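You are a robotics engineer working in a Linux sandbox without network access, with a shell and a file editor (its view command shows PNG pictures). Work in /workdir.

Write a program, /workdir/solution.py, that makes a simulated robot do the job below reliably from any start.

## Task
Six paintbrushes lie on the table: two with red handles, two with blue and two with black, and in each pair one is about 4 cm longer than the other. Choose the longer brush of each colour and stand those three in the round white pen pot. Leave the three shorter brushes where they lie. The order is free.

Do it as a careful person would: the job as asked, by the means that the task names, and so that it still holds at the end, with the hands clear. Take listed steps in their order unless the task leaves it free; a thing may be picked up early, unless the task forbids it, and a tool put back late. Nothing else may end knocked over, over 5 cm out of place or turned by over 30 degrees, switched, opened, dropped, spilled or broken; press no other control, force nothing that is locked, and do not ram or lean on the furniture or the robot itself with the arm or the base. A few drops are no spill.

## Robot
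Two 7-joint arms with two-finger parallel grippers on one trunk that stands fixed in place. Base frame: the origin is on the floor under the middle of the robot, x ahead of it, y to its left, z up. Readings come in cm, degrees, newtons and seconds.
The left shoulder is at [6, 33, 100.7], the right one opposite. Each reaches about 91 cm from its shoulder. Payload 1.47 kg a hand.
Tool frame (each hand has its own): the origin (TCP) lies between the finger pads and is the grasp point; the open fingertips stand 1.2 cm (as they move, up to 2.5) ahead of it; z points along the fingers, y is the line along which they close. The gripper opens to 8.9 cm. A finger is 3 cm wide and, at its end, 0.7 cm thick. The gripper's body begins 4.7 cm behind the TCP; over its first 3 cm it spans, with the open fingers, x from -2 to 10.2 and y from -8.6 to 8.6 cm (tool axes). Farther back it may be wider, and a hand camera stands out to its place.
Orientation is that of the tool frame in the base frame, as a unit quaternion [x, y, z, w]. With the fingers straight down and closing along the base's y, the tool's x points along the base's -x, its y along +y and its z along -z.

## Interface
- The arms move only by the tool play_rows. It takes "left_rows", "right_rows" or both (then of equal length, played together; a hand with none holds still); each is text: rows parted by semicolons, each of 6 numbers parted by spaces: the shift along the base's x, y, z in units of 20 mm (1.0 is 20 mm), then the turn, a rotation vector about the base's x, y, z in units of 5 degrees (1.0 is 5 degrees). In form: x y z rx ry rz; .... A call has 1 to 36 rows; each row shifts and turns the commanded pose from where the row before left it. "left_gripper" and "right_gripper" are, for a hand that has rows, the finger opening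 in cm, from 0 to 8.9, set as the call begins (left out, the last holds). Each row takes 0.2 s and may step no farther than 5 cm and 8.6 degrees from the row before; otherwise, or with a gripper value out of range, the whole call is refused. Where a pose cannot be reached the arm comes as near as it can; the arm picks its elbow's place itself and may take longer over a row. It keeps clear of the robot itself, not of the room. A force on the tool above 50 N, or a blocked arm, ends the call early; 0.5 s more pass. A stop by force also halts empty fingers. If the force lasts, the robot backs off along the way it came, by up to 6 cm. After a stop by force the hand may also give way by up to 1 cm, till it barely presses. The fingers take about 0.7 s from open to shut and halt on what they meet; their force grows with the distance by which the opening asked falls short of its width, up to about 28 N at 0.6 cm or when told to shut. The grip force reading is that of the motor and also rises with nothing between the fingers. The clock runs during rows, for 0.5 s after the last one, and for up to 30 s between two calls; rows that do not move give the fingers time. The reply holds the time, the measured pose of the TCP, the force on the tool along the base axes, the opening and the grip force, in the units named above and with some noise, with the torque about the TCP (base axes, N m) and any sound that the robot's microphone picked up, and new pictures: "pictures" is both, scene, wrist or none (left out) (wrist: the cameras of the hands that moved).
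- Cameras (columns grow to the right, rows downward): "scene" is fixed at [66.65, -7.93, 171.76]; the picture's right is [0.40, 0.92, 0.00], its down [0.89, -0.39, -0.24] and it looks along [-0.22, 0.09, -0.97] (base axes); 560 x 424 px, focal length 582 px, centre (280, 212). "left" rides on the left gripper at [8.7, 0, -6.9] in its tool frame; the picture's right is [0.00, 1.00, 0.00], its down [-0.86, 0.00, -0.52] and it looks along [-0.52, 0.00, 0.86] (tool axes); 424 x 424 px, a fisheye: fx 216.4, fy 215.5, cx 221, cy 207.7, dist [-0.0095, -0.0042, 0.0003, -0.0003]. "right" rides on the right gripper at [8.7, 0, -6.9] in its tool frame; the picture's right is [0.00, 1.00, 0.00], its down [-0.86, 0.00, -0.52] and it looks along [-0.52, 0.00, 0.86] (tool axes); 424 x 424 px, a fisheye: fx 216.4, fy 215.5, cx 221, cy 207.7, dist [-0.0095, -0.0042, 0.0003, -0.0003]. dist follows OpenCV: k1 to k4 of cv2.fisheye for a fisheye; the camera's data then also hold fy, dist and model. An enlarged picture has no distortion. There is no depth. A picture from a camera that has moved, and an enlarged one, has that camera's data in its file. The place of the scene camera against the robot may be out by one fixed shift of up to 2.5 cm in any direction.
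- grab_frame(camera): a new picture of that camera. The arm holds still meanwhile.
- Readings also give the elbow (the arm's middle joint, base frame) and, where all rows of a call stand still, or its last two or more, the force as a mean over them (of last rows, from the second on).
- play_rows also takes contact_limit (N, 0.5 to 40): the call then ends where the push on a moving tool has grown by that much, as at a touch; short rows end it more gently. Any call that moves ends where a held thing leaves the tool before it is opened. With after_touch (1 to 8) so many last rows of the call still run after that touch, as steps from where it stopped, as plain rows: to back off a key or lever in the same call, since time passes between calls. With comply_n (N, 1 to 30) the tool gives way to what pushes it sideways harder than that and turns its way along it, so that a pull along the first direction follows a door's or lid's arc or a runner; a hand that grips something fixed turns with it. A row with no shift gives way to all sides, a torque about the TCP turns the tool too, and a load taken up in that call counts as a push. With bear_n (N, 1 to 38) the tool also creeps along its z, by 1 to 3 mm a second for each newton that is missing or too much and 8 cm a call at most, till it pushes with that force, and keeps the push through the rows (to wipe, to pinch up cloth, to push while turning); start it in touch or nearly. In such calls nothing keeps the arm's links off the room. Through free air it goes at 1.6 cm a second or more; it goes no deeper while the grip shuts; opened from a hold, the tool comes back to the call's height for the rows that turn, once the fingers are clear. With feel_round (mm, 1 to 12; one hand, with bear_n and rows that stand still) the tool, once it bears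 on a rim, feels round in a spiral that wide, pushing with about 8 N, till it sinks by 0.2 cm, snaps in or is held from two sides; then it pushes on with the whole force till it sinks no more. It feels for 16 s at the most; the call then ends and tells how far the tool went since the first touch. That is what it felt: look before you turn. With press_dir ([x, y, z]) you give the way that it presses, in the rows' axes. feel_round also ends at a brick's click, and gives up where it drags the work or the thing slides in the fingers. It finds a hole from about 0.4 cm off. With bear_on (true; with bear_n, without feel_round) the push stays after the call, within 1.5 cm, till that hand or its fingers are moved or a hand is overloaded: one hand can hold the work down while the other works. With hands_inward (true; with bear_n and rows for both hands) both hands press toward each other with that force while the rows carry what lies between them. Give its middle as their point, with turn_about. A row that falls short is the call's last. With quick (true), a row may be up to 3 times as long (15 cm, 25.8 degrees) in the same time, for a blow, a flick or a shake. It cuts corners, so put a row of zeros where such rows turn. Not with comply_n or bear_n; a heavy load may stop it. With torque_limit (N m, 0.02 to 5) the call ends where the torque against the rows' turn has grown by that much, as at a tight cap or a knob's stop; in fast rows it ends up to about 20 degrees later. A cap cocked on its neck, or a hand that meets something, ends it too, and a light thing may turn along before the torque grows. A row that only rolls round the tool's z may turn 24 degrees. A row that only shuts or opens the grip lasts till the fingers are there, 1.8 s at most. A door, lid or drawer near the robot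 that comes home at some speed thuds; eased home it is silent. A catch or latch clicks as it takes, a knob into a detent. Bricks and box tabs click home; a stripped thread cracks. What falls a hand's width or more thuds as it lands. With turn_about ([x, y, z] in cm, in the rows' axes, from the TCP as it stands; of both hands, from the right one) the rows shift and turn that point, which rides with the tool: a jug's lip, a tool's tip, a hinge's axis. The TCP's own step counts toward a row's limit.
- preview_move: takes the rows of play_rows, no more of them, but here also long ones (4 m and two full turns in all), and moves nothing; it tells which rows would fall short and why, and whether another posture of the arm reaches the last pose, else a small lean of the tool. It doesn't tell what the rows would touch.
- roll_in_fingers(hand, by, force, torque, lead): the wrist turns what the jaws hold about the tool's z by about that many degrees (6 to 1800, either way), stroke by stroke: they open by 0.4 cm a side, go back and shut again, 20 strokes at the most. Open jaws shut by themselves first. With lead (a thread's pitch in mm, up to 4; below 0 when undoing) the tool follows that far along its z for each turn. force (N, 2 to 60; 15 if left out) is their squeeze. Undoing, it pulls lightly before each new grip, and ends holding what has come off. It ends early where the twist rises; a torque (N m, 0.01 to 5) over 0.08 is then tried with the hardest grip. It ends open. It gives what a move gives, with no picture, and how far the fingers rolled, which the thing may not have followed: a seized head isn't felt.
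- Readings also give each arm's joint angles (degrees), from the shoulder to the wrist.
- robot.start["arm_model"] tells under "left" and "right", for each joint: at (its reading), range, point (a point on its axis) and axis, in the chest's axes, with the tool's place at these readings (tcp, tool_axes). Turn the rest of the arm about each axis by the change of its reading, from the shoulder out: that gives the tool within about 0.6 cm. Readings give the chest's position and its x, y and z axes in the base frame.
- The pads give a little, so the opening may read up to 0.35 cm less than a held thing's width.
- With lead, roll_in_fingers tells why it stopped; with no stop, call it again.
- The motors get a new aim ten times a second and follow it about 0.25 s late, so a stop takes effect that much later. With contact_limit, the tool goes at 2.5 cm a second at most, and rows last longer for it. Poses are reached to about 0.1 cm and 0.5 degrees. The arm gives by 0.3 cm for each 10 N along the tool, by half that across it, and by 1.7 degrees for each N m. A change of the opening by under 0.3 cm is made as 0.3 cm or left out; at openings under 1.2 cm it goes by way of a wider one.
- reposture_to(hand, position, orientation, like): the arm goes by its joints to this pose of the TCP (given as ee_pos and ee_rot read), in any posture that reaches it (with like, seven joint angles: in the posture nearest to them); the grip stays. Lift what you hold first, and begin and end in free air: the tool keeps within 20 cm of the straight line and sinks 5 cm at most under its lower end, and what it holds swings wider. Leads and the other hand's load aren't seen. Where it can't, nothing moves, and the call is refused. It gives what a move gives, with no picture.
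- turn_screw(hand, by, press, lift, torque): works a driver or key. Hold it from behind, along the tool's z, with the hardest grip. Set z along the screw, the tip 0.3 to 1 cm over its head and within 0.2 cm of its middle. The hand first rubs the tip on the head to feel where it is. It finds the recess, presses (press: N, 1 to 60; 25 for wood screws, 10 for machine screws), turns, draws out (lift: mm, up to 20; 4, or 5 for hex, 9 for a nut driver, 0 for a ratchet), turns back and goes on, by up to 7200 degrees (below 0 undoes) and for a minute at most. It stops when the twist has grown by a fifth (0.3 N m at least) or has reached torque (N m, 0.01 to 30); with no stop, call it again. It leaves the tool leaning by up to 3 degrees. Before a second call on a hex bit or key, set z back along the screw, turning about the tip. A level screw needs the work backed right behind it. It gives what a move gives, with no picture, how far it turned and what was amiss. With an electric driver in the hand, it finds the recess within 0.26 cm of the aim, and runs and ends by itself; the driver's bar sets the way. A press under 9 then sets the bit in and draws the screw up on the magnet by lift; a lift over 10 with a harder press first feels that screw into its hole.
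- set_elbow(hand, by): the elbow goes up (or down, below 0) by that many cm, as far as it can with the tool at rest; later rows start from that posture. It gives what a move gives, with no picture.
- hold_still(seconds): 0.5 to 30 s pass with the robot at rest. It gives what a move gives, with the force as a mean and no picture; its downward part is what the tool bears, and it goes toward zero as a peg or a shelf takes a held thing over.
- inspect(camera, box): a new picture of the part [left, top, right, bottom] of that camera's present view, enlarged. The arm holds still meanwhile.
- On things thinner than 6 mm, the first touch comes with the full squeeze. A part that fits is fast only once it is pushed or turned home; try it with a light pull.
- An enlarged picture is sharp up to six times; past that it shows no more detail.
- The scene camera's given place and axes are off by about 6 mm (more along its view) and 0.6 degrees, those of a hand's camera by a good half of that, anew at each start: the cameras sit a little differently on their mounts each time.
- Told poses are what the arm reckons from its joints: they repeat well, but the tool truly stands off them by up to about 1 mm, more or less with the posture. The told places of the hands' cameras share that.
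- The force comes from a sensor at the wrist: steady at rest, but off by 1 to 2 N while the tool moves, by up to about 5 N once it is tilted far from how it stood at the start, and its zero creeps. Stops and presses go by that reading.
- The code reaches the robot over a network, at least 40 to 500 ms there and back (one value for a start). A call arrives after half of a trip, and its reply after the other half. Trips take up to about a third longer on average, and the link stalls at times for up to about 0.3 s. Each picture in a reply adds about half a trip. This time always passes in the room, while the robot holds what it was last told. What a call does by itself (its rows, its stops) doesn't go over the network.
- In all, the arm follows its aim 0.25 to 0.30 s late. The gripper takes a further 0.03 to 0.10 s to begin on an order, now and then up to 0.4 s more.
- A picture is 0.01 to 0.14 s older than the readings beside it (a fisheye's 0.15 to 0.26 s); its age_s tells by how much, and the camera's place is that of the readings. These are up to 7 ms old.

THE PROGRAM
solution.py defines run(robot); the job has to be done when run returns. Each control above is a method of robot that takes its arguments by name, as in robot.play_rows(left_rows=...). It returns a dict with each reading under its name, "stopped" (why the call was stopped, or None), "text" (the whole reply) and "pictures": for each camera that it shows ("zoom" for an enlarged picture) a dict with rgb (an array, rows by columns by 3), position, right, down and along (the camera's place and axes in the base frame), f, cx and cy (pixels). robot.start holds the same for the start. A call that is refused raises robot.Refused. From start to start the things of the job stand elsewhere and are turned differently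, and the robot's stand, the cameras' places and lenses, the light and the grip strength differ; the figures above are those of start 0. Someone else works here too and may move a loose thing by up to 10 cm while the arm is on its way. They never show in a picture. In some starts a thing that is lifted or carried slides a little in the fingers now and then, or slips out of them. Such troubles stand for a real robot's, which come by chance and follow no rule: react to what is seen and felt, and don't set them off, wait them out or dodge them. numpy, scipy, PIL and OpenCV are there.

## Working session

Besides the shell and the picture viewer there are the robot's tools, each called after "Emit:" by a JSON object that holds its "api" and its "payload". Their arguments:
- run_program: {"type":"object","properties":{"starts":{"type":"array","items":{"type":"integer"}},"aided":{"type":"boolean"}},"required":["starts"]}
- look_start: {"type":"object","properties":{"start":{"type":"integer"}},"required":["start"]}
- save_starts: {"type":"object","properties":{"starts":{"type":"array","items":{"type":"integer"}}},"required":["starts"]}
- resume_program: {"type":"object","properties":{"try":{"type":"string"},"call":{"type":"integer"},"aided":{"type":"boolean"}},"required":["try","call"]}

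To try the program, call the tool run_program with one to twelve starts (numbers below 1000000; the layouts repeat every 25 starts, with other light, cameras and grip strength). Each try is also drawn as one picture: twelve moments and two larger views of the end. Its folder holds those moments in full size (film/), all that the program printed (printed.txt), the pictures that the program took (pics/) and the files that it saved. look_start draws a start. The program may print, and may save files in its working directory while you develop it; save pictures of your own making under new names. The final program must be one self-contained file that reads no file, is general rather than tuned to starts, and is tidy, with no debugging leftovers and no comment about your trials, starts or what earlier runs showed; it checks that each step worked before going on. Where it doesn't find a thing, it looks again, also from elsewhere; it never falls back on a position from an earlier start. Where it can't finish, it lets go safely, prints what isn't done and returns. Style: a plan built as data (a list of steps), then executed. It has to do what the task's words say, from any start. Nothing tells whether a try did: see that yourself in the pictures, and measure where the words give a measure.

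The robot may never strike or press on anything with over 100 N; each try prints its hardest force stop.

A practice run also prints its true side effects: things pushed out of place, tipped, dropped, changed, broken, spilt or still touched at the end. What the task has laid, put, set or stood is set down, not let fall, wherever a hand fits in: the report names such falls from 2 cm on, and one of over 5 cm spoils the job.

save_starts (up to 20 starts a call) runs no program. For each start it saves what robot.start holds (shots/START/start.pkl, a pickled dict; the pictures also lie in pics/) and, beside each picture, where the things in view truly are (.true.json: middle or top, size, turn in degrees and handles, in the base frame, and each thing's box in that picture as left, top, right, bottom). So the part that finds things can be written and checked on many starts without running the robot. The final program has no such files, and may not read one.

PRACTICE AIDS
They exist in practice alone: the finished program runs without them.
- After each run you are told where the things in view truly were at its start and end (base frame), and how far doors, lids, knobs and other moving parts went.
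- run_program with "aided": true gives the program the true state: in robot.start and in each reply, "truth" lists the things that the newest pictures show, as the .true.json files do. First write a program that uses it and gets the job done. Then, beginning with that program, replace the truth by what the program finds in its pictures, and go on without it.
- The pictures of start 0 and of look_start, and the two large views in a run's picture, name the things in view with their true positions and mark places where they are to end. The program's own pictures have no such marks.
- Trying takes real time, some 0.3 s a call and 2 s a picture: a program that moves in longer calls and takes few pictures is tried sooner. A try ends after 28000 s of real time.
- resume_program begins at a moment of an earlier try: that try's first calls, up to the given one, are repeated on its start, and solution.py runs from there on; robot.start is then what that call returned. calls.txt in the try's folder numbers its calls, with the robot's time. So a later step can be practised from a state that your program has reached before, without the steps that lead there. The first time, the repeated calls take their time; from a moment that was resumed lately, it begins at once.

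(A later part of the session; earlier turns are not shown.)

```bash
cd /workdir/dev; cat c_find.py
```

```text
# ---------------------------------------------------------------- finding things

def tints(rgb):
    """How strongly each colour looks like a red or blue handle or like bristles, and how light it is."""
    r, g, b = np.moveaxis(np.log(rgb + 0.3), -1, 0)
    return {"red": r - g - 1.5 * np.maximum(g - b, 0.0), "blue": np.minimum(b - g, b - r),
            "tuft": np.minimum(np.minimum(r - b, 4.0 * (g - b)), 4.0 * (r - g)),
            "light": np.log(rgb.mean(axis=-1) + 0.15)}


def slender(values, step):
    """Keeps of a map only what stands out and is no wider than a brush."""
    size = int(1.7 / step) | 1
    return cv2.morphologyEx(cv2.GaussianBlur(values, (0, 0), 0.9), cv2.MORPH_TOPHAT,
                            cv2.getStructuringElement(cv2.MORPH_ELLIPSE, (size, size)))


def main_axis(points, weights=None):
    centre = np.average(points, axis=0, weights=weights)
    return centre, np.linalg.eigh(np.cov(points.T, aweights=weights))[1][:, -1]


def strip(origin, way, along, across, normal=UP):
    """A grid of points that runs back from `origin` against `way`."""
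    return origin - along[:, None, None] * way + across[None, :, None] * unit(np.cross(normal, way))


def measure_tuft(sight, centre, way, within, normal=UP):
    """The tip and the root of the bristles whose middle is `within` (along, across) of `centre`, or None."""
    along, across = (np.arange(-reach, reach, TUFT_STEP) for reach in (within[0] + 2.2, within[1] + 1.6))
    grid = strip(centre, way, along, across, normal)
    rgb, seen = sight.sample(grid)
    tuft = slender(tints(rgb)["tuft"], TUFT_STEP)
    core = cv2.GaussianBlur(tuft, (0, 0), sigmaX=1.5, sigmaY=6.0)
    core *= (np.abs(along)[:, None] < within[0]) & (np.abs(across) < within[1])
    peak = np.unravel_index(np.argmax(core), core.shape)
    labels, _ = ndimage.label(tuft > 0.4 * core[peak])
    blob = labels == labels[peak]
    if core[peak] < 0.07 or not labels[peak] or not seen[ndimage.binary_dilation(blob, iterations=3)].all():
        return None
    if not 0.1 < blob.sum() * TUFT_STEP ** 2 < 3.5:
        return None
    middle, axis = main_axis(grid[blob])
    axis *= np.sign(axis @ way)
    low, high = np.percentile((grid[blob] - middle) @ axis, [0.7, 100])
    return (middle + high * axis, middle + low * axis) if 0.7 < high - low < 4.5 else None


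def tuft_map(sight, tool, held, spare=(0, 0)):
    """The tint of bristles round the tuft of a held brush, with `spare` more steps (along, across) on each side."""
    brush = held.moved(tool)
    along, across = (TUFT_STEP * np.arange(-count, count + 1) for count in np.add((50, 17), spare))
    rgb, _ = sight.whole.sample(brush.point(brush.tuft / 2 + along)[:, None] + np.outer(across, tool.axes[:, 1]))
    return np.clip(tints(rgb)["tuft"], 0.1, 0.6)


def measure_hold(sight, tool, held, pattern):
    """The brush as it has slid and swivelled in the fingers since its tuft looked like `pattern`, or None."""
    pinch, fits = held.point(held.tip[0] / held.way[0]), []
    for angle in np.arange(-30.0, 30.1, 0.5):
        turn = spin((0, 1, 0), angle)
        guess = held.moved(Pose(pinch - turn @ pinch, turn))
        scores = cv2.matchTemplate(tuft_map(sight, tool, guess, (90, 8)), pattern, cv2.TM_CCOEFF_NORMED).max(axis=1)
        fits.append((scores.max(), replace(guess, tip=guess.point(TUFT_STEP * (np.argmax(scores) - 90)))))
    score, brush = max(fits, key=lambda fit: fit[0])
    print("   hold", round(float(score), 2), brush.middle.round(2).tolist(), brush.way.round(3).tolist())  # DEV
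    return brush if score > 0.65 else None


def coloured_handles(grid, strength):
    """Straight runs of a handle's colour: the thick end of each and the way toward it."""
    points, weights = grid[strength > 0.11], strength[strength > 0.11]
    for _ in range(8):
        if len(points) < 120:
            return
        normals = heading(np.arange(0.0, 180.0, 1.5))
        bins = np.round((points - grid[0, 0]) @ normals.T / 0.1).astype(int) + 1500
        votes = ndimage.gaussian_filter1d([np.bincount(b, minlength=3000) * 1.0 for b in bins.T], 2.5, axis=1)
        angle, offset = np.unravel_index(np.argmax(votes), votes.shape)
        near, way = np.abs(bins[:, angle] - offset) <= 6, np.cross(UP, normals[angle])
        for _ in range(3):
            order = np.flatnonzero(near)[np.argsort(points[near] @ way)]
            run = max(np.split(order, np.flatnonzero(np.diff(points[order] @ way) > 0.8) + 1), key=len)
            if len(run) < 10:
                break
            centre, way = main_axis(points[run], weights[run])
            near = np.abs((points - centre) @ np.cross(UP, way)) < 0.65
        else:
            along = (points[run] - centre) @ way
            if np.ptp(along) > 4.0:
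                yield from sorted([(centre + along.max() * way, way), (centre + along.min() * way, -way)],
                                  key=lambda end: np.linalg.norm(end[0] - centre))
        points, weights = np.delete(points, run, axis=0), np.delete(weights, run)


def handle_end(along, evidence):
    """Where the evidence for a handle gives out."""
    return along[np.argmax(np.cumsum(evidence))]


def trace_coloured(sight, colour, neck, way):
    """The brush whose red or blue handle begins at `neck`, or None if no ferrule and bristles follow it."""
    sight.enlarge([neck, neck + 7.0 * way], 1.5)
    tuft = measure_tuft(sight, neck + 4.3 * way, way, (1.5, 0.4))
    if tuft is None or (tuft[1] - neck) @ way < 1.5:
        return None
    head = (tuft[0] - neck) @ way
    tip, along = neck + head * way, np.arange(head, LONGEST_BRUSH, 0.05)
    rgb, _ = sight.sample(strip(tip, way, along, np.array([-0.1, 0.0, 0.1])))
    strength = tints(rgb)[colour].max(axis=1)
    length = handle_end(along, np.clip(strength / np.median(strength[:120]) - 0.33, -0.2, 0.2))
    return Brush(colour, tip, way, length, np.linalg.norm(tuft[0] - tuft[1]))


def roughness(sight, tip, way, along, across):
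    """How much a strip's lightness changes lengthwise: little on a handle, much on the grain. White counts as much."""
    rgb, seen = sight.sample(strip(tip, way, along, across))
    light = tints(rgb)["light"]
    slope = np.abs(ndimage.gaussian_filter(light, (1.6, 0.7), order=(1, 0))) + 0.15 * np.clip(light - 0.5, 0.0, 0.2)
    rough = np.log(ndimage.gaussian_filter(slope, (3.0, 0.5)) + 0.003)
    return rough * ndimage.minimum_filter1d(seen.all(axis=1), 15)[:, None]


def smoother_core(rough, across, width):
    """Along a strip, by how much its middle is smoother than both its sides."""
    core = rough[:, np.abs(across) < width].mean(axis=1)
    sides = [ndimage.uniform_filter1d(rough[:, side * across > 0.6].mean(axis=1), 30) for side in (-1, 1)]
    return (np.minimum(*sides) - core) * (core != 0.0)


def trace_black(sight, centre, way):
    """The brush with a black handle behind the bristles at `centre`, or None."""
    sight.enlarge([centre], 4.0)
    tuft = measure_tuft(sight, centre, way, (0.8, 0.5))
    if tuft is None:
        return None
    size, middle = np.linalg.norm(tuft[0] - tuft[1]), np.mean(tuft, axis=0)
    along, across = np.arange(6.0, LONGEST_BRUSH, 0.05), np.arange(-1.2, 1.21, 0.05)
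    stout = along < 17.5
    doubt = 3.0 + 12.0 / size ** 2
    ways = heading(bearing(tuft[0] - tuft[1]) + np.add.outer([0, 180], np.arange(-doubt, doubt, 0.8)).ravel())
    way = max(ways, key=lambda w: smoother_core(roughness(sight, middle + size / 2 * w, w, along[stout], across),
                                                across, 0.27).mean())
    tip = middle + size / 2 * way
    rgb, _ = sight.sample(strip(tip, way, along[stout], across[22:27]))
    if np.ptp(np.log(np.median(rgb, axis=(0, 1)) + 0.3)) > 0.13:
        return None
    for ends in ((6.0, 16.0), (15.0, LONGEST_BRUSH)):
        sight.enlarge(tip - np.outer(ends, way), 1.3)
    side = np.cross(UP, way)
    lines = [(tip + a * side, unit(way + (a - b) / 18.0 * side))
             for a, b in product((-0.1, 0.0, 0.1), np.arange(-0.4, 0.41, 0.05))]
    tip, way = max(lines, key=lambda line: np.maximum(smoother_core(roughness(sight, *line, along, across),
                                                                    across, 0.17), 0.0).sum())
    rough = roughness(sight, tip, way, along, across)
    contrast = smoother_core(rough, across, 0.07)
    level = np.median(contrast[stout])
    light = ndimage.gaussian_filter1d(tints(sight.sample(strip(tip, way, along, across))[0])["light"], 2.0, axis=0)
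    core = np.abs(across) < 0.12
    shade = np.median(light[:, np.abs(across) > 0.4], axis=1) - light[:, core].mean(axis=1)
    broken = rough[:, core].min(axis=1) - np.median(rough[stout][:, core])
    evidence = (np.clip(contrast / max(level, 0.1) - 0.3, -0.4, 0.4) + np.clip(shade - 0.25, 0.0, 0.4)
                - np.clip(broken - 0.9, 0.0, 1.0))
    length = handle_end(along, evidence) + 0.3
    return Brush("black", tip, way, length, size) if level > 0.4 and length > 14.0 else None


def find_brushes(sight, area, table):
    """The brushes that lie on the table in an area and are seen from end to end."""
    step, z = 0.1, table.z + 0.35
    sight.cover(area, z)
    grid = level_grid(area, z, step)
    maps, found = tints(sight.sample(grid)[0]), []

    def is_new(point):
        return all(brush.distance(point) > 0.5 for brush in found)

    for colour in ("red", "blue"):
        for neck, way in coloured_handles(grid, slender(maps[colour], step)):
            if is_new(neck - 2.0 * way):
                found += filter(None, [trace_coloured(sight, colour, neck, way)])
    tufts = slender(maps["tuft"], step)
    labels, count = ndimage.label(tufts > 0.16)
    masses = ndimage.sum(tufts, labels, range(1, count + 1)) * step ** 2
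    for index in np.argsort(-masses)[:14]:
        if 0.06 < masses[index] < 3.0:
            centre, way = main_axis(grid[labels == index + 1], tufts[labels == index + 1] ** 2)
            if is_new(centre):
                found += filter(None, [trace_black(sight, centre, way)])
    return [brush for brush in found if sight.sample(brush.point(np.array([[brush.length + 1.0]])))[1].all()]


def find_clutter(sight, area, table):
    """Points of an area where something broad, or the floor, shows in place of the table."""
    grid = level_grid(area, table.z, 0.4)
    rgb, _ = sight.sample(grid)
    odd = (np.ptp(np.log(rgb + 0.1), axis=-1) > 0.35) | (rgb.mean(axis=-1) > 1.7)
    return grid[::3, ::3][ndimage.binary_opening(odd, iterations=2)[::3, ::3]]


def find_pot(sight, area, table):
    """The middle of the pot's foot in an area, or None: a light ring, and a light disc straight below it."""
    step, pad = 0.1, 52
    wide = [(low - pad * step, high + pad * step) for low, high in area]
    grids = [level_grid(wide, table.z + z, step) for z in (POT_HEIGHT - 0.2, POT_FLOOR)]
    rim, foot = (np.where(seen, cv2.GaussianBlur(tints(rgb)["light"], (0, 0), 0.7), np.nan)
                 for rgb, seen in map(sight.sample, grids))

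    def at(image, offset):
        i, j = pad + np.round(offset[:2] / step).astype(int)
        return image[i:i + image.shape[0] - 2 * pad, j:j + image.shape[1] - 2 * pad]

    ring, disc, ways = 0.0, 0.0, heading(np.arange(0.0, 360.0, 6.0))
    for way in ways:
        inside, wire, outside = (at(rim, (POT_RADIUS - POT_WALL / 2 + d) * way) for d in (-0.55, 0.0, 0.55))
        ring += np.nan_to_num(np.tanh((wire - inside) / 0.15) + np.tanh((wire - outside) / 0.15)) / 2
        inside, outside = (at(foot, (POT_RADIUS + d) * way) for d in (-0.6, 0.7))
        disc += np.nan_to_num(np.tanh((inside - outside) / 0.15))
    score = cv2.GaussianBlur((0.7 * ring + 0.3 * disc) / len(ways), (0, 0), 0.7)
    i, j = np.unravel_index(np.argmax(score), score.shape)
    return grids[1][i + pad, j + pad] - POT_FLOOR * UP if score[i, j] > 0.4 else None


def find_standing(sights, pot, brush):
    """The brush as it leans in the pot, or None: the pose whose bristles and handle all pictures confirm."""
    feet = level_grid(around((0, 0), 3.6), POT_FLOOR, 0.4).reshape(-1, 3)
    feet = feet[np.linalg.norm(feet[:, :2], axis=1) < 3.7]
    feet = np.concatenate([feet + lift * UP for lift in (0.0, 1.0, 2.0)])
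    rests = np.concatenate([radius * heading(np.arange(0.0, 360.0, 3.0)) for radius in (3.4, 3.1, 2.7, 2.2)])
    ways = unit(rests[:, None] + POT_HEIGHT * UP - feet).reshape(-1, 3)
    tips = pot + np.tile(feet, (len(rests), 1)) + brush.length * ways

    def evidence(sight, kind, from_tip):
        points = tips[:, None] - from_tip[:, None] * ways[:, None]
        aside = 0.75 * unit(np.cross(ways[:, None], points - sight.whole.eye.at))
        (rgb, seen), *sides = (sight.sample(points + k * aside) for k in (0, -1, 1))
        middle, sides = tints(rgb), [tints(colours) for colours, _ in sides]
        if kind == "black":
            values = (np.mean([side["light"] for side in sides], axis=0) - middle["light"]) / 0.3
            values = np.minimum(values, 2.0 - np.ptp(np.log(rgb + 0.3), axis=-1) / 0.08)
        else:
            values = (middle[kind] - np.maximum(np.min([side[kind] for side in sides], axis=0), 0.0)) / 0.25
        return np.where(seen, np.clip(values, -0.3, 1.0), 0.2).mean(axis=1)

    for sight in sights:
        tufts = (tips - 0.6 * brush.tuft * ways)
        strength = np.concatenate([tints(sight.sample(part[:, None])[0])["tuft"][:, 0]
                                   for part in np.array_split(tufts, len(tufts) // 30000 + 1)])
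        tips, ways = tips[strength > 0.15], ways[strength > 0.15]
        if not len(tips):
            return None
    tips, ways = tips[:30000], ways[:30000]
    tuft = np.min([evidence(s, "tuft", brush.tuft * np.linspace(0.15, 0.95, 7)) for s in sights], axis=0)
    handle = np.mean([evidence(s, brush.colour, np.linspace(6.5, brush.length - 0.5, 24)) for s in sights], axis=0)
    best = np.argmax(tuft + handle)
    print("   standing?", brush.colour, len(tips), round(tuft[best], 2), round(handle[best], 2))  # DEV
    return replace(brush, tip=tips[best], way=ways[best]) if tuft[best] > 0.45 and handle[best] > 0.35 else None
```

```bash
cd /workdir/dev; cat d_chain.py
```

```text
# ---------------------------------------------------------------- arms

class Chain:
    """The kinematics of one arm."""

    def __init__(self, start, hand):
        model = start["arm_model"][hand]
        chest = Pose(np.array(start["chest position"]), np.array(start["chest axes"]).T)
        self.zero = np.array(model["at"])
        self.low, self.high = np.array(model["range"]).T + [[8.0], [-8.0]]
        self.low[3] = 36.0  # the elbow stays a little bent
        self.points = chest.to_base(model["point"])
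        self.hinges = unit(model["axis"]) @ chest.axes.T
        self.tool = Pose(chest.to_base(model["tcp"]), chest.axes @ np.array(model["tool_axes"]).T)
        self.shoulder = self.points[0]
        self.span = max(self.stretch(self.forward(np.array([0, 0, 0, self.low[3], 0, bend, 0]))[0])
                        for bend in range(-90, 180, 10))

    def stretch(self, pose):
        """From the shoulder to the wrist."""
        return np.linalg.norm(pose.to_base([0.0, 0.0, -27.0]) - self.shoulder)

    def forward(self, joints):
        """The tool's pose, and a point on each joint's axis and its direction."""
        turn, shift, points, hinges = np.eye(3), np.zeros(3), [], []
        for point, hinge, angle in zip(self.points, self.hinges, joints - self.zero):
            points.append(turn @ point + shift)
            hinges.append(turn @ hinge)
            turn = turn @ spin(hinge, angle)
            shift = points[-1] - turn @ point
        return Pose(turn @ self.tool.at + shift, turn @ self.tool.axes), np.array(points), np.array(hinges)

    def solve(self, goal, near=None):
        """Joint angles for a pose, near given ones or else with the elbow up; None if it is out of reach."""
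        if self.stretch(goal) > self.span:
            return None
        joints = np.clip(self.plain_posture(goal) if near is None else near, self.low, self.high)
        for step in range(30):
            pose, points, hinges = self.forward(joints)
            miss = np.r_[(goal.at - pose.at) / 30.0, Rotation.from_matrix(goal.axes @ pose.axes.T).as_rotvec()]
            easing = near is None and step < 8
            if not easing and np.abs(miss).max() < 1e-3:
                return joints
            ease = -0.3 * easing * np.radians(joints) * [0, 0, 1, 0, 0.3, 0, 0.1]
            jacobian = np.c_[np.cross(hinges, pose.at - points) / 30.0, hinges].T
            for _ in range(2):
                change = ease + jacobian.T @ np.linalg.solve(jacobian @ jacobian.T + 2e-3 * np.eye(6),
                                                             miss - jacobian @ ease)
                jacobian = jacobian * np.where(change > 0, joints < self.high, joints > self.low)
            joints = np.clip(joints + np.degrees(change) / max(1.0, np.abs(change).max() / 0.4), self.low, self.high)
        return None

    def plain_posture(self, goal):
        sense, azimuth = np.sign(self.hinges[0, 2]), bearing(goal.at - self.shoulder)
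        pitch = np.arcsin(np.clip(goal.axes[2, 0], -1.0, 1.0))
        yaw = wrap(bearing(goal.axes[:, 1]) + 90.0 - azimuth)
        return np.array([sense * azimuth, 25.0, 0.0, 100.0, 0.0, 55.0 - np.degrees(pitch) * np.cos(np.radians(yaw)),
                         -sense * yaw * np.cos(pitch)])


def hand_balls(opening):
    """The hand as balls (x, y, z, radius) in the tool's frame."""
    half = opening / 2
    finger = [(x, half + 0.35, z, 0.35) for x in (-1.15, -0.4, 0.4, 1.15) for z in (FINGERTIP - 0.35, 1.4)]
    finger += [(x, half + 0.85, z, 0.85) for x in (-0.65, 0.65) for z in (0.5, -0.8, -2.1)]
    finger += [(0, half + 1.8, -3.5, 1.5), (0, half + 4.6, -5.3, 1.5), (0, 3, -7, 2.4), (0, 3, -10, 2.5),
               (0, 2.2, -13, 3.2)]
    body = [(0, 0, -7, 2.4), (0, 0, -10, 2.6), (0, 0, -17, 4.8), (0, 0, -23, 5.0),
            (9.2, 0, -8, 2.4), (6.5, 0, -11, 1.8), (3.5, 0, -13, 1.8)]
    return np.r_[finger, np.multiply(finger, [1, -1, 1, 1]), body]


def placed(balls, pose):
    return np.c_[pose.to_base(balls[:, :3]), balls[:, 3]]


def balls_at(points, radius):
    return np.c_[points, np.full(len(points), radius)]


def ball_gap(first, second):
    return np.min(cdist(first[:, :3], second[:, :3]) - first[:, 3:] - second[:, 3])


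class Arm:
    """One arm: its readings, its moves and the brush that it holds (`held`, in the tool's frame)."""

    def __init__(self, robot, hand):
        self.robot, self.hand, self.chain = robot, hand, Chain(robot.start, hand)
        self.side = np.sign(self.chain.shoulder[1])
        self.mount, self.held = np.zeros(6), None
        self.as_taken = None  # the held brush and the look of its tuft as the fingers shut, if that was in view
        self.read(robot.start)

    def read(self, reply):
        """Takes the readings from a reply; returns why the call was stopped, if it was."""
        self.pose = Pose(np.array(reply[f"{self.hand}_ee_pos"], float),
                         Rotation.from_quat(reply[f"{self.hand}_ee_rot"]).as_matrix())
        self.joints = np.array(reply[f"{self.hand}_joint angles"], float)
        self.gap = reply[f"{self.hand}_finger_gap"]
        if self.held is not None and self.gap < 0.15:
            colour, self.held = self.held.colour, None
            raise Setback(f"the {colour} brush has slipped out of the fingers")
        return reply["stopped"]

    def balls(self, joints=None):
        """The arm, its hand and its load as balls."""
        pose, points, _ = self.chain.forward(self.joints if joints is None else joints)
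        parts = [placed(hand_balls(self.gap), pose), balls_at(np.linspace(points[1], points[3], 5), 7.0),
                 balls_at(np.linspace(points[3], points[5], 7), 7.0)]
        if self.held is not None:
            parts.append(balls_at(self.held.moved(pose).points(), HANDLE_RADIUS))
        return np.concatenate(parts)

    def play(self, rows, **options):
        text = ";".join(" ".join(f"{value:.5f}" for value in row) for row in rows)
        return self.read(self.robot.play_rows(**{f"{self.hand}_rows": text}, **options))

    def set_fingers(self, opening):
        self.play(np.zeros((4, 6)), **{f"{self.hand}_gripper": opening})

    def pause(self, seconds=0.5):
        self.read(self.robot.hold_still(seconds=seconds))

    def follow(self, poses):
        """Moves through poses, one a row; returns why it was stopped, if it was."""
        return self.play([np.r_[(b.at - a.at) / 2.0, turn_between(a, b) / 5.0]
                          for a, b in zip([self.pose] + poses, poses)])

    def slide(self, goal, pace=1.2, **options):
        """Moves straight to a pose, `pace` cm a row; returns why it was stopped, if it was."""
        shift, turn = goal.at - self.pose.at, turn_between(self.pose, goal)
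        count = int(np.clip(np.ceil(max(np.linalg.norm(shift) / pace, np.linalg.norm(turn) / 4.0)), 1, 36))
        return self.play([np.r_[shift / 2.0, turn / 5.0] / count] * count, **options)

    def swing(self, joints):
        """Moves by the joints, in pieces short enough to stay on the straight way between the postures."""
        postures = np.linspace(self.joints, joints, int(np.abs(joints - self.joints)[:6].max() // 60.0) + 2)
        for before, posture in zip(postures, postures[1:]):
            goal = self.chain.forward(posture)[0]
            try:
                stopped = self.read(self.robot.reposture_to(
                    hand=self.hand, position=goal.at.tolist(), like=posture.tolist(),
                    orientation=Rotation.from_matrix(goal.axes).as_quat().tolist()))
            except self.robot.Refused:
                print("   REFUSED", posture.round())  # DEV
                way = np.linspace(before, posture, int(np.abs(posture - before).sum() / 6.0) + 3)[1:]
                stopped = any(self.follow([self.chain.forward(step)[0] for step in part])
                              for part in np.array_split(way, len(way) // 36 + 1))
            if stopped or np.linalg.norm(self.pose.at - goal.at) > 1.5:
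                self.pause()
                raise Setback(f"the {self.hand} arm didn't arrive")
```

```bash
cd /workdir/dev; sed -n 1,330p e_plan.py
```

```text
# ---------------------------------------------------------------- what is known, and the choices made from it

@dataclass
class Scene:
    table: Table = None
    pot: np.ndarray = None                          # the middle of its foot, as last seen
    pot_lost: bool = True
    clutter: np.ndarray = field(default_factory=lambda: np.zeros((1, 3)))
    wanted: dict = field(default_factory=dict)      # by colour: the longer brushes as first measured
    shorter: dict = field(default_factory=dict)
    lying: dict = field(default_factory=dict)       # those of the longer ones that lie on the table
    standing: dict = field(default_factory=dict)    # and those that stand in the pot

    def take_pot(self, place):
        """Takes the pot's place, if there is one; what stands in the pot has moved along."""
        if place is not None:
            self.standing = {colour: replace(b, tip=b.tip + place - self.pot) for colour, b in self.standing.items()}
            self.pot, self.pot_lost = place, False

    def is_wanted(self, brush):
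        """Whether a brush is more like the longer one of its colour than like the shorter one."""
        def unlike(other):
            return min(abs(brush.length - other.length) / 4.0, 0.8) + abs(brush.tuft - other.tuft)
        partner = self.shorter.get(brush.colour)
        return brush.colour in self.wanted and unlike(self.wanted[brush.colour]) < (unlike(partner) if partner else 0.9)

    def gap_to_pot(self, balls):
        """The free room between balls and the pot with what stands in it."""
        offset = balls[:, :3] - self.pot
        out, over = np.linalg.norm(offset[:, :2], axis=1) - POT_RADIUS, offset[:, 2] - POT_HEIGHT
        gap = np.hypot(np.maximum(out, 0.0), np.maximum(over, 0.0)) - balls[:, 3]
        return min(gap.min(), self.gap_to_brushes(balls, self.standing.values()))

    def gap_to_lying(self, balls, but):
        others = [brush for colour, brush in self.lying.items() if colour != but]
        return self.gap_to_brushes(balls, others + list(self.shorter.values()))

    def gap_overall(self, balls):
        over_table = np.min(balls[:, 2] - balls[:, 3]) - self.table.z - 2.0
        return over_table if self.pot is None else min(over_table, self.gap_to_pot(balls))

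    @staticmethod
    def gap_to_brushes(balls, brushes):
        return min((np.min(brush.distance(balls[:, :3]) - balls[:, 3]) - HANDLE_RADIUS for brush in brushes),
                   default=np.inf)


@dataclass
class Grasp:
    pose: Pose          # with the fingertips on the table
    place: float        # from the brush's tip
    opening: float
    cost: float


@dataclass
class Seat:
    """How a brush is to lean in the pot: its foot's place from the pot's, and its direction."""
    foot: np.ndarray
    way: np.ndarray
    cost: float

    def pose(self, pot, held, depth=1.0):
        """The tool's pose on the way in: from over the pot's mouth (depth 0) to seated (depth 1)."""
        rest = self.foot + self.way * (POT_HEIGHT - self.foot[2]) / self.way[2]
        over = 0.5 * (self.foot + rest) * [0.8, 0.8, 0.0] + (POT_HEIGHT + 2.0) * UP
        pitch = np.degrees(np.arcsin(self.way[2]) + np.arctan2(held.way[2], held.way[0]))
        axes = tool_axes(bearing(self.way), pitch)
        return Pose(pot + over + depth * (self.foot - over) - axes @ held.foot, axes)


def shortfall(value, wish):
    return max(0.0, wish - value)


def level_pitch(held):
    """The tool's pitch at which the held brush is level."""
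    return np.degrees(np.arctan(held.way[2] / held.way[0]))


def choose_grasp(scene, arm, brush, for_pot):
    """The plainest grasp in reach, or None. One for the pot is near the ferrule, with the camera over the bristles."""
    places = {7.6: 0.0, 6.9: 0.4, 8.6: 0.5}
    if not for_pot:
        places.update({10.5: 0.8, 13.0: 1.5, 15.5: 2.5, 4.6: 3.0})
    leans = list(product((0, 8, -8, 16, -16, 25, -25, 35, -35), (0, 4, -4, 9, -9), [0]))
    if not for_pot:
        leans += product((25, 35, 45, 55), [0], (0, 25, -25, 50, -50))
    grasps = []
    for place, (pitch, roll, skew), turn in product(places, leans, (0,) if for_pot else (0, 180)):
        axes = spin(brush.way, roll) @ tool_axes(bearing(brush.way) + turn + skew, pitch)
        pose = Pose(brush.point(place) - axes @ [-1.2 * np.sign(pitch), 0.0, FINGERTIP - 0.35], axes)
        for opening in (3.2,) if skew else (2.4, 1.7):
            balls = placed(hand_balls(opening), pose)
            room = scene.gap_to_pot(balls)
            cost = (places[place] + (pitch / 16.0) ** 2 + abs(pitch) / 20.0 + (roll / 5.5) ** 2 + abs(skew) / 5.0
                    + turn / 150.0 + (2.4 - opening) / 2.0 + shortfall(room, 2.0)
                    + 6.0 * shortfall(scene.gap_to_lying(balls, brush.colour), 0.4))
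            if room > 0.7:
                grasps.append(Grasp(pose, place, opening, cost))
    for grasp in sorted(grasps, key=lambda g: g.cost):
        postures = (arm.chain.solve(grasp.pose.shifted(height * UP)) for height in (HOVER, 0.0))
        if all(joints is not None and scene.gap_to_pot(arm.balls(joints)) > 0.5 for joints in postures):
            return grasp
    return None


def choose_seat(scene, arm, held):
    """The seat in reach that lets the brush fall least and keeps clear of the others, or None."""
    reach = POT_RADIUS - POT_WALL - HANDLE_RADIUS - 0.4
    ahead = bearing(scene.pot - arm.chain.shoulder)
    later = [placed(hand_balls(2.4), Pose(brush.point(7.6) + (FINGERTIP + lift) * UP, tool_axes(bearing(brush.way))))
             for colour, brush in scene.lying.items() if colour != held.colour for lift in (0.0, HOVER, 2 * HOVER)]
    hand, others, seats = hand_balls(RELEASE), scene.standing.values(), []
    for turn, aside, back, lift in product(range(-75, 76, 15), (0.0, -0.7, 0.7, -1.3, 1.3, -1.9, 1.9),
                                           (1.0, 0.55, 0.1), (0.25, 1.0, 2.0)):
        lean, half = heading(ahead + float(turn)), np.sqrt(reach ** 2 - aside ** 2)
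        middle = aside * np.cross(UP, lean)
        foot = middle - back * half * lean + (POT_FLOOR + lift) * UP
        seat = Seat(foot, unit(middle + half * lean + POT_HEIGHT * UP - foot), 0.0)
        poses = [seat.pose(scene.pot, held, depth) for depth in (1.0, 0.85, 0.7, 0.5, 0.25, 0.0)]
        room = scene.gap_to_pot(np.concatenate([placed(hand, pose) for pose in poses]))
        if room < 0.15:
            continue
        slid = unit((2 * half + 1.0) * lean + (POT_HEIGHT - POT_FLOOR) * UP)
        settled = replace(held, way=slid,
                          tip=scene.pot + middle - (half + 0.6) * lean + POT_FLOOR * UP + held.length * slid)
        shaft = balls_at(np.concatenate([held.moved(pose).points(40) for pose in poses]), 0.35)
        at_rest = balls_at(settled.points(40), 0.35)
        fall = lift + held.length / 2 * (seat.way[2] - 0.8)
        seat.cost = (fall + 3.0 * shortfall(1.6, fall) + (turn / 55.0) ** 2 + 3.0 * shortfall(room, 0.9)
                     + 3.0 * shortfall(scene.gap_to_brushes(shaft, others), 0.3)
                     + 2.0 * shortfall(scene.gap_to_brushes(at_rest, others), 0.0)
                     + 0.5 * max((shortfall(ball_gap(at_rest, balls), 4.0) for balls in later), default=0.0))
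        seats.append(seat)
    for seat in sorted(seats, key=lambda s: s.cost)[:250]:
        if all(arm.chain.solve(seat.pose(scene.pot, held, depth).shifted(heading(ahead))) is not None
               for depth in (0.0, 1.0)):
            return seat
    return None


def choose_spot(scene, arm, held, taker):
    """The tool's pose for laying the held brush on a free spot where the arm `taker` gets at it well, or None."""
    pinch = held.point((held.tip - [0.0, 0.0, FINGERTIP]) @ held.way)
    edge, spots = scene.table.area[0, 0], []
    for x, y, yaw in product(np.arange(edge + 5.0, edge + 26.0, 3.0), np.arange(-30.0, 31.0, 3.0), range(0, 360, 30)):
        axes = tool_axes(yaw, level_pitch(held))
        pose = Pose(np.array([x, y, scene.table.z + HANDLE_RADIUS]) - axes @ pinch, axes)
        brush = held.moved(pose)
        regrasp = Pose(brush.point(7.6) + FINGERTIP * UP, tool_axes(bearing(brush.way)))
        shaft = balls_at(brush.points(12), HANDLE_RADIUS)
        hands = np.concatenate([shaft] + [placed(hand_balls(2.4), p) for p in (pose, regrasp)])
        room, beside = scene.gap_to_pot(hands), scene.gap_to_lying(shaft, held.colour)
        inside = shaft[:, 0].min() - edge
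        if room > 1.5 and beside > 1.5 and inside > 1.0:
            stretch = np.linalg.norm((regrasp.at - taker.chain.shoulder)[:2])
            spots.append((shortfall(room, 7.0) + shortfall(beside, 4.0) + shortfall(inside, 6.0)
                          + shortfall(cdist(shaft[:, :3], scene.clutter).min(), 3.0) + shortfall(66.0, stretch)
                          + abs(wrap(bearing(brush.way) - bearing(scene.pot - taker.chain.shoulder))) / 150.0
                          + np.linalg.norm(pose.at - arm.pose.at) / 40.0, pose))
    for _, pose in sorted(spots, key=lambda spot: spot[0]):
        if all(arm.chain.solve(pose.shifted(height * UP)) is not None for height in (HOVER + 2.0, 0.0)):
            return pose
    return None


def choose_staging(scene, arm, over):
    """A low pose beside the pot, from which the held brush is raised to the pose `over` it, or None."""
    axes = tool_axes(bearing(over.axes[:, 1]) + 90.0, level_pitch(arm.held))
    under = np.r_[over.at[:2], scene.table.z + FINGERTIP + HOVER]
    poses = [Pose(under + reach * way, axes) for reach in range(8, 25, 2) for way in heading(np.arange(0, 360, 15))]
    for pose in sorted(poses, key=lambda p: np.linalg.norm(p.at - under) + 0.3 * np.linalg.norm(p.at - arm.pose.at)):
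        over_table = arm.held.moved(pose).middle[0] > scene.table.area[0, 0] + 6.0
        if over_table and scene.gap_to_pot(placed(hand_balls(RELEASE), pose)) > 2.5:
            joints = arm.chain.solve(pose)
            if joints is not None and scene.gap_to_pot(arm.balls(joints)) > 2.5:
                return pose
    return None


def choose_route(scene, arm, other, goal):
    """The lowest clear way to a posture, as a list of postures, or None."""
    obstacle = other.balls()

    def room(joints):
        balls = arm.balls(joints)
        return min(scene.gap_overall(balls), ball_gap(balls, obstacle) - 2.0)

    def raised(joints, height):
        pose = arm.chain.forward(joints)[0]
        rise = scene.table.z + height - pose.at[2]
        if rise < 2.0:
            return []
        inward = unit((arm.chain.shoulder - pose.at) * [1, 1, 0])
        postures = (arm.chain.solve(pose.shifted(rise * UP + pull * inward), joints) for pull in range(0, 25, 3))
        return next(([posture] for posture in postures if posture is not None), [])

    need = min(2.0, room(arm.joints) - 0.2, room(goal) - 0.2)
    for first, second in sorted(product((0, 15, 22, 29, 36, 44), repeat=2), key=sum):
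        route = [arm.joints] + raised(arm.joints, first) + raised(goal, second) + [goal]
        if all(room(joints) >= need for a, b in zip(route, route[1:])
               for joints in np.linspace(a, b, int(np.abs((a - b) * [1, 1, 1, 1, 0.6, 0.6, 0.3]).max() / 1.5) + 2)):
            return route[1:]
    return None


# ---------------------------------------------------------------- the steps

class Job:
    """The robot, what it knows of the table, and the steps that plans are made of."""

    def __init__(self, robot):
        self.robot, self.scene, self.failures = robot, Scene(), Counter()
        self.arms = {hand: Arm(robot, hand) for hand in HANDS}

    def other(self, arm):
        return next(other for other in self.arms.values() if other is not arm)

    def nearest_arm(self, point):
        return min(self.arms.values(), key=lambda arm: np.linalg.norm(arm.chain.shoulder - point))

    def travel(self, arm, pose):
        """Takes the tool to a pose by a clear way."""
        goal = arm.chain.solve(pose)
        if goal is not None and np.abs(goal - arm.joints).max() < 0.5:
            return
        route = None if goal is None else choose_route(self.scene, arm, self.other(arm), goal)
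        if route is None:
            raise Setback(f"the {arm.hand} arm finds no clear way")
        for joints in route:
            arm.swing(joints)
        arm.pause()

    def park(self, arm):
        """Takes the hand back to its own side, from where its camera overlooks the table."""
        at = arm.chain.shoulder * [1, 1, 0] + [32.0, 9.0 * arm.side, self.scene.table.z + 38.0]
        if np.linalg.norm(at - arm.pose.at) > 1.0:
            self.travel(arm, Pose(at, tool_axes(-45.0 * arm.side, 35.0)))

    def sight(self, arm):
        return Sight(self.robot, arm.hand, arm.mount, self.scene.table)

    def look_at(self, arm, target, yaws, height, back=0.0):
        """A sight of a point on the table from `height` over it and `back` before it, or from as near as may be."""
        inward, obstacle = unit((arm.chain.shoulder - target) * [1, 1, 0]), self.other(arm).balls()
        for rise, pull, yaw in sorted(product((0, 5, -5, 11), range(0, 40, 3), yaws),
                                      key=lambda choice: 2 * abs(choice[0]) + choice[1] + 20 * (choice[0] < 0)):
            eye = target + (height + rise) * UP - back * heading(yaw) + pull * inward
            axes = tool_axes(yaw, np.degrees(np.arctan2((target - eye) @ heading(yaw), height + rise)) + 3.0)
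            pose, gaze = Pose(eye - axes @ CAMERA, axes), balls_at(np.linspace(eye, target + 5.0 * UP, 20), 3.0)
            joints = arm.chain.solve(pose) if pose.at[0] > NEAREST and ball_gap(gaze, obstacle) > 0.0 else None
            if joints is None:
                continue
            if self.scene.gap_overall(arm.balls(joints)) > 2.5 and ball_gap(arm.balls(joints), obstacle) > 6.0:
                self.travel(arm, pose)
                return self.sight(arm)
        raise Setback(f"the {arm.hand} hand finds no place to look from")

    def sweep(self):
        """Looks over the table from one place after the other; yields the brushes seen from each."""
        scene, edge = self.scene, self.scene.table.area[0, 0]
        free = [arm for arm in self.arms.values() if arm.held is None]
        for (depth, y, height), arm in product(((14, 22, 40), (24, 20, 36), (10, 3, 34), (12, 38, 32), (26, 2, 32),
                                                (8, 22, 28), (24, 38, 32), (16, -14, 40)), free):
            target = np.array([edge + depth, y * arm.side, scene.table.z])
            if abs(self.other(arm).pose.at[1] - target[1]) < 36.0:
                self.park(self.other(arm))
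            sight = self.look_at(arm, target, [0.0], height)
            area = around(target, 0.6 * height)[0], around(target, height)[1]
            if scene.pot_lost:
                rough = find_pot(sight, area, scene.table)
                scene.take_pot(None if rough is None else self.spot_pot(sight, rough, 2.0))
            scene.clutter = np.r_[scene.clutter, find_clutter(sight, area, scene.table)]
            yield find_brushes(sight, area, scene.table)

    def spot_pot(self, sight, near, within):
        sight.enlarge([near, near + POT_HEIGHT * UP], POT_RADIUS + within + 1.0)
        return find_pot(sight, around(near, within), self.scene.table)

    def follow_pot(self, sight, slack):
        """Looks for the pot and takes its new place if it is over `slack` off; returns how far it is off, if seen."""
        scene = self.scene
        for within in (2.5, 13.0):
            pot = self.spot_pot(sight, scene.pot, within)
            if pot is not None:
                print("   pot", pot.round(2), sight.hand)  # DEV
                off = np.linalg.norm(pot - scene.pot)
                scene.take_pot(pot if off > slack else scene.pot)
                return off
        return None

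    def pot_has_moved(self, sight, slack):
        """As follow_pot, from a sight that has to show the pot."""
        off = self.follow_pot(sight, slack)
        if off is None:
            self.scene.pot_lost = True
            raise Setback("the pot isn't to be seen where it was")
        return off > 1.0

    def note(self, brushes):
        """Takes the places of brushes that were seen lying."""
        scene = self.scene
        for brush in sorted(brushes, key=lambda b: b.length):
            print("   seen", brush.colour, brush.middle.round(2), round(bearing(brush.way), 1), round(brush.length, 1), round(brush.tuft, 2))  # DEV
            if scene.is_wanted(brush) and brush.colour not in scene.standing:
                scene.lying[brush.colour] = replace(brush, length=scene.wanted[brush.colour].length)

    def see_tuft(self, arm, brush, within, normal):
        """The tip and root of a brush's bristles, close before the camera: as expected where they are out of view."""
        sight, ends = self.sight(arm), brush.point(np.array([0.0, brush.tuft]))
        if not sight.sample(brush.point(np.array([[-1.0, brush.tuft + 0.5]])))[1].all():
            return ends
        sight.enlarge(ends, within[0] + 0.5)
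        return measure_tuft(sight, ends.mean(axis=0), brush.way, within, normal)

    def check_hold(self, arm):
        """Sees how the brush sits in the fingers now, if its bristles are before the camera."""
        if arm.as_taken is None:
            return
        held = measure_hold(self.sight(arm), arm.pose, *arm.as_taken)
        if held is None:
            arm.pause()
            raise Setback(f"the {arm.held.colour} brush has shifted too far in the fingers")
        arm.held = held

    def touch_down(self, arm, pose, force):
        """Lowers the fingertips till they touch the table."""
```

```bash
cd /workdir/dev; sed -n 330,620p e_plan.py
```

```text
        """Lowers the fingertips till they touch the table."""
        if not arm.slide(pose.shifted(0.7 * UP), 0.4, contact_limit=force):
            arm.slide(pose.shifted(-0.5 * UP), 0.08, contact_limit=force)
        return arm.pose.at[2] - pose.at[2] < 0.6

    def calibrate(self):
        """Step: finds the table's height and how the hands' cameras sit on their mounts."""
        shots, level = {hand: [] for hand in HANDS}, self.arms["left"].chain.shoulder[2]
        for arm in self.arms.values():
            arm.set_fingers(2.4)
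        for (x, y, z, yaw, pitch), arm in product(((60, 26, 4, -140, 0), (54, 24, 7, -25, 50), (55, 22, 7, 0, 5)),
                                                  self.arms.values()):
            arm.swing(arm.chain.solve(Pose(np.array([x, y * arm.side, level + z]), tool_axes(yaw * arm.side, pitch))))
            arm.pause()
            shots[arm.hand].append((self.robot.grab_frame(camera=arm.hand)["pictures"][arm.hand], arm.pose))
        self.scene.table, mounts = calibrate(shots, level - 27.0)
        print("   table", round(self.scene.table.z, 2), self.scene.table.area.round().tolist())  # DEV
        for hand, arm in self.arms.items():
            arm.mount = mounts[hand]

    def compare(self):
        """Step: finds the pot and the six brushes, and picks out the longer one of each colour."""
        scene, sightings, pairs = self.scene, [], {}
        for brushes in self.sweep():
            for brush in brushes:
                same = [s for s in sightings if s[-1].colour == brush.colour and np.linalg.norm(s[-1].tip - brush.tip) < 1.5]
                if same:
                    same[0].append(brush)
                else:
                    sightings.append([brush])
            known = [sorted(same, key=lambda b: b.length)[len(same) // 2] for same in sightings]
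            for colour in COLOURS:
                fitting = [(a, b) for a, b in product(known, known)
                           if a.colour == b.colour == colour and abs(a.length - b.length - LONGER_BY) < 1.5]
                if fitting:
                    pairs[colour] = min(fitting, key=lambda pair: abs(pair[0].length - pair[1].length - LONGER_BY))
            if len(pairs) == len(COLOURS) and not scene.pot_lost:
                break
        if not pairs or scene.pot_lost:
            raise Setback("the pot or the brushes weren't found")
        usual = np.median([longer.length for longer, _ in pairs.values()])
        for colour in COLOURS:
            if colour in pairs:
                scene.wanted[colour], scene.shorter[colour] = pairs[colour]
                print(f"{colour}: {pairs[colour][0].length:.1f} and {pairs[colour][1].length:.1f} cm long")
            else:
                scene.wanted.update({colour: b for b in known if b.colour == colour and abs(b.length - usual) < 1.2})
        scene.lying = dict(scene.wanted)

    def search_pot(self):
        """Step: finds the pot again."""
        if not any(not self.scene.pot_lost for _ in self.sweep()):
            raise Setback("the pot wasn't found")

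    def search_brushes(self):
        """Step: finds again the brushes that have been lost from sight, on the table or in the pot."""
        for count, brushes in enumerate(self.sweep(), 1):
            self.note(brushes)
            if self.missing() and count == len(HANDS):
                self.review()
            if not self.missing():
                return
        raise Setback("not found: the longer " + " and ".join(self.missing()) + " brush")

    def missing(self):
        held = [arm.held.colour for arm in self.arms.values() if arm.held is not None]
        return [colour for colour in self.scene.wanted
                if colour not in [*self.scene.lying, *self.scene.standing, *held]]

    def fetch(self, hand, colour, for_pot):
        """Step: picks the longer brush of a colour off the table."""
        scene, arm = self.scene, self.arms[hand]
        self.park(self.other(arm))
        brush = scene.lying[colour]
        sight = self.look_at(arm, brush.middle, [bearing(brush.way)], 28.0)
        del scene.lying[colour]
        self.note(find_brushes(sight, around(brush.middle, 14.5), scene.table))
        if colour not in scene.lying:
            raise Setback(f"the {colour} brush isn't where it was")
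        brush = scene.lying[colour]
        if np.linalg.norm(brush.middle - scene.pot) < 42.0 and self.follow_pot(sight, 1.5) is None:
            self.follow_pot(self.sight(self.other(arm)), 1.5)
        grasp = choose_grasp(scene, arm, brush, for_pot)
        if grasp is None:
            raise Setback(f"the {hand} hand doesn't get at the {colour} brush")
        if abs(arm.gap - grasp.opening) > 0.3:
            arm.set_fingers(grasp.opening)
        pose = grasp.pose
        self.travel(arm, pose.shifted(HOVER * UP))
        for height in (1.4, 0.0):
            ends = self.see_tuft(arm, brush, (1.0, 0.8), UP)
            if ends is None or unit(ends[0] - ends[1]) @ brush.way < np.cos(np.radians(6.0)):
                raise Setback(f"the {colour} brush has moved")
            shift = np.mean(ends, axis=0) - brush.point(brush.tuft / 2)
            print("   tuft shift", shift.round(2), "cost", round(grasp.cost, 2))  # DEV
            pose, brush = pose.shifted(shift), replace(brush, tip=brush.tip + shift)
            if height:
                clear = not arm.slide(pose.shifted(height * UP), 0.5, contact_limit=5.0)
            else:
                clear = self.touch_down(arm, pose, 4.0)
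            if not clear:
                raise Setback(f"the {hand} hand met something over the {colour} brush")
        print("   touch", (arm.pose.at - pose.at).round(2))  # DEV
        arm.set_fingers(0.0)
        if not 0.25 < arm.gap < 1.25:
            raise Setback(f"the fingers didn't close on the {colour} brush")
        held = brush.moved(arm.pose.inverse())
        way = unit(held.way * [1, 0, 1])
        arm.held, arm.as_taken = replace(held, tip=held.point(grasp.place) * [1, 0, 1] + grasp.place * way, way=way), None
        if for_pot:
            arm.as_taken = arm.held, tuft_map(self.sight(arm), arm.pose, arm.held)
        del scene.lying[colour]
        arm.slide(arm.pose.shifted(HOVER * UP), 0.8)
        self.check_hold(arm)

    def lay_down(self, hand):
        """Step: lays the held brush where the arm next to the pot can take it."""
        scene, arm = self.scene, self.arms[hand]
        self.park(self.other(arm))
        pose = choose_spot(scene, arm, arm.held, self.nearest_arm(scene.pot))
        if pose is None:
            raise Setback("there is no free spot on the table")
        self.travel(arm, pose.shifted(HOVER * UP))
        if not any(self.touch_down(arm, pose, force) for force in (4.0, 8.0, 12.0)):
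            raise Setback(f"the {arm.held.colour} brush doesn't come down on the table")
        brush, arm.held = arm.held.moved(pose), None
        scene.lying[brush.colour] = brush
        arm.set_fingers(2.4)
        arm.slide(arm.pose.shifted(HOVER * UP))

    def stand(self, hand, colour):
        """Step: sets the held brush on the pot's floor, leaning at the rim, while the other hand watches the pot."""
        scene, arm = self.scene, self.arms[hand]
        watcher = self.other(arm)
        for _ in range(4):
            seat = choose_seat(scene, arm, arm.held)
            if seat is None:
                raise Setback(f"the {hand} hand can't stand the {colour} brush as it holds it")
            print("   seat", seat.foot.round(1), round(bearing(seat.way)), round(np.degrees(np.arccos(seat.way[2]))), round(seat.cost, 2))  # DEV
            planned, over = arm.held, seat.pose(scene.pot, arm.held, 0.0)
            staging = choose_staging(scene, arm, over) if over.at[2] - arm.pose.at[2] > POT_HEIGHT else None
            for pose in filter(None, (staging, over)):
                self.travel(arm, pose)
            sight = self.look_at(watcher, scene.pot, -watcher.side * np.array([70.0, 85.0, 55.0, 100.0]), 42.0, 30.0)
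            self.check_hold(arm)
            if not self.pot_has_moved(sight, 0.3) and np.linalg.norm(arm.held.foot - planned.foot) < 0.6:
                break
        else:
            raise Setback("the pot or the brush doesn't keep still")
        arm.slide(seat.pose(scene.pot, arm.held, 0.0))
        for depth, pace in ((0.3, 0.4), (0.9, 0.5), (1.0, 0.15)):
            goal = seat.pose(scene.pot, arm.held, depth)
            stopped = arm.slide(goal, pace, contact_limit=3.0)
            if np.linalg.norm(arm.pose.at - seat.pose(scene.pot, arm.held).at) < 1.0:
                break
            if stopped or np.linalg.norm(arm.pose.at - goal.at) > 0.6:
                raise Setback(f"the {colour} brush doesn't go into the pot freely")
            self.check_hold(arm)
            if depth < 0.5 and self.pot_has_moved(self.sight(watcher), 1.0):
                raise Setback("the pot has moved")
        brush, arm.held = arm.held.moved(arm.pose), None
        scene.standing[brush.colour] = brush
        arm.set_fingers(RELEASE)
        arm.slide(arm.pose.shifted(-HOVER * arm.pose.axes[:, 2]), 0.8)

    def review(self):
        """Step: sees from above and from aside which brushes stand in the pot."""
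        scene = self.scene
        arm = self.nearest_arm(scene.pot)
        for parked in sorted(self.arms.values(), key=lambda a: -a.pose.at[2]):
            if parked is not arm:
                self.park(parked)
        ahead, sights = bearing(scene.pot - arm.chain.shoulder), []
        expected, found = [colour for colour in scene.wanted if colour not in scene.lying], {}
        for turn, back in ((0.0, 2.0), (10.0, 20.0), (-40.0, 16.0), (45.0, 14.0)):
            sights.append(self.look_at(arm, scene.pot, [ahead + turn], 45.0, back))
            if len(sights) == 1:
                self.pot_has_moved(sights[0], 0.0)
            sights[-1].enlarge([scene.pot + 17.0 * UP], 12.0)
            for colour, earlier in product(expected, sights[:-1]):
                found[colour] = found.get(colour) or find_standing([earlier, sights[-1]], scene.pot, scene.wanted[colour])
            if all(found.get(colour) for colour in expected):
                break
        scene.standing = {colour: brush for colour, brush in found.items() if brush}
        for b in scene.standing.values(): print("   stands", b.colour, b.middle.round(1), round(bearing(b.way)), round(np.degrees(np.arcsin(b.way[2]))), (b.foot - scene.pot).round(1))  # DEV

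    def back_off(self):
        """Step: after a setback, takes each hand straight up from the table or out of the pot."""
        scene = self.scene
        for arm in self.arms.values():
            arm.pause(1.0)
            if arm.held is None and arm.gap < 1.5:
                arm.set_fingers(RELEASE)
            rise = scene.table.z + FINGERTIP + HOVER - arm.pose.at[2]
            if arm.held is not None:
                foot = arm.held.moved(arm.pose).foot - scene.pot
                if np.linalg.norm(foot[:2]) < POT_RADIUS + 2.0:
                    rise = max(rise, POT_HEIGHT + 2.0 - foot[2])
            if rise > 1.0:
                arm.slide(arm.pose.shifted(rise * UP), 0.8)

    def withdraw(self):
        """Step: takes both hands clear of the table."""
        for arm in sorted(self.arms.values(), key=lambda a: -a.pose.at[2]):
            self.park(arm)


# ---------------------------------------------------------------- the plan

def steps_for(job, colour):
    """The steps that bring one brush into the pot: with one hand, or by way of a better spot on the table."""
    scene, brush, ways = job.scene, job.scene.lying[colour], []
    taker = job.nearest_arm(scene.pot)
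    direct = [("fetch", taker.hand, colour, True), ("stand", taker.hand, colour)]
    grasp = choose_grasp(scene, taker, brush, True)
    seat = grasp and choose_seat(scene, taker, brush.moved(grasp.pose.inverse()))
    if seat:
        ways.append((grasp.cost + seat.cost, direct))
    for hand, arm in job.arms.items():
        grasp = choose_grasp(scene, arm, brush, False)
        if grasp:
            ways.append((grasp.cost + 5.0, [("fetch", hand, colour, False), ("lay_down", hand)] + direct))
    ways = [(cost + sum(max(job.failures[step] - 1, 0) for step in steps), steps) for cost, steps in ways
            if all(job.failures[step] < MOST_FAILURES for step in steps)]
    return min(ways)[1] + [("review",)] if ways else []


def make_plan(job):
    """The list of steps for what can be done now, going by what is known; empty if there is nothing."""
    scene, failures = job.scene, job.failures
    if scene.table is None:
        return [("calibrate",), ("compare",)]
    if not scene.wanted:
        return [("compare",)]
    for hand, arm in job.arms.items():
        if arm.held is not None:
            stand = ("stand", hand, arm.held.colour)
            hopeful = not scene.pot_lost and failures[stand] % 2 and choose_seat(scene, arm, arm.held)
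            return [stand, ("review",)] if hopeful else [("lay_down", hand)]
    if scene.pot_lost:
        return [("search_pot",)]
    order = sorted(scene.lying, key=lambda colour: np.linalg.norm(scene.lying[colour].point(4.0) - scene.pot))
    search = [("search_brushes",)] if job.missing() else []
    if search and not failures[search[0]]:
        return search
    return [step for colour in order for step in steps_for(job, colour)] or search


def execute(job, plan):
    """Runs the steps in turn; False as soon as one of them fails."""
    for step in plan:
        print(*step)
        try:
            getattr(job, step[0])(*step[1:])
        except (Setback, job.robot.Refused) as reason:
            print("setback:", reason)
            job.failures[step] += 1
            return False
    return True


def run(robot):
    job = Job(robot)
    for _ in range(MOST_PLANS):
        plan = make_plan(job)
        if not plan or job.failures[plan[0]] >= MOST_FAILURES:
            break
        if not execute(job, plan) and job.scene.pot is not None:
            execute(job, [("back_off",)])
    if job.scene.table is not None:
        execute(job, [("lay_down", hand) for hand, arm in job.arms.items() if arm.held is not None])
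        execute(job, [("withdraw",)])
    undone = [colour for colour in COLOURS if colour not in job.scene.standing]
    for colour in undone:
        print(f"not done: the longer {colour} brush doesn't stand in the pot")
    if not undone:
        print("done: the three longer brushes stand in the pot")
```

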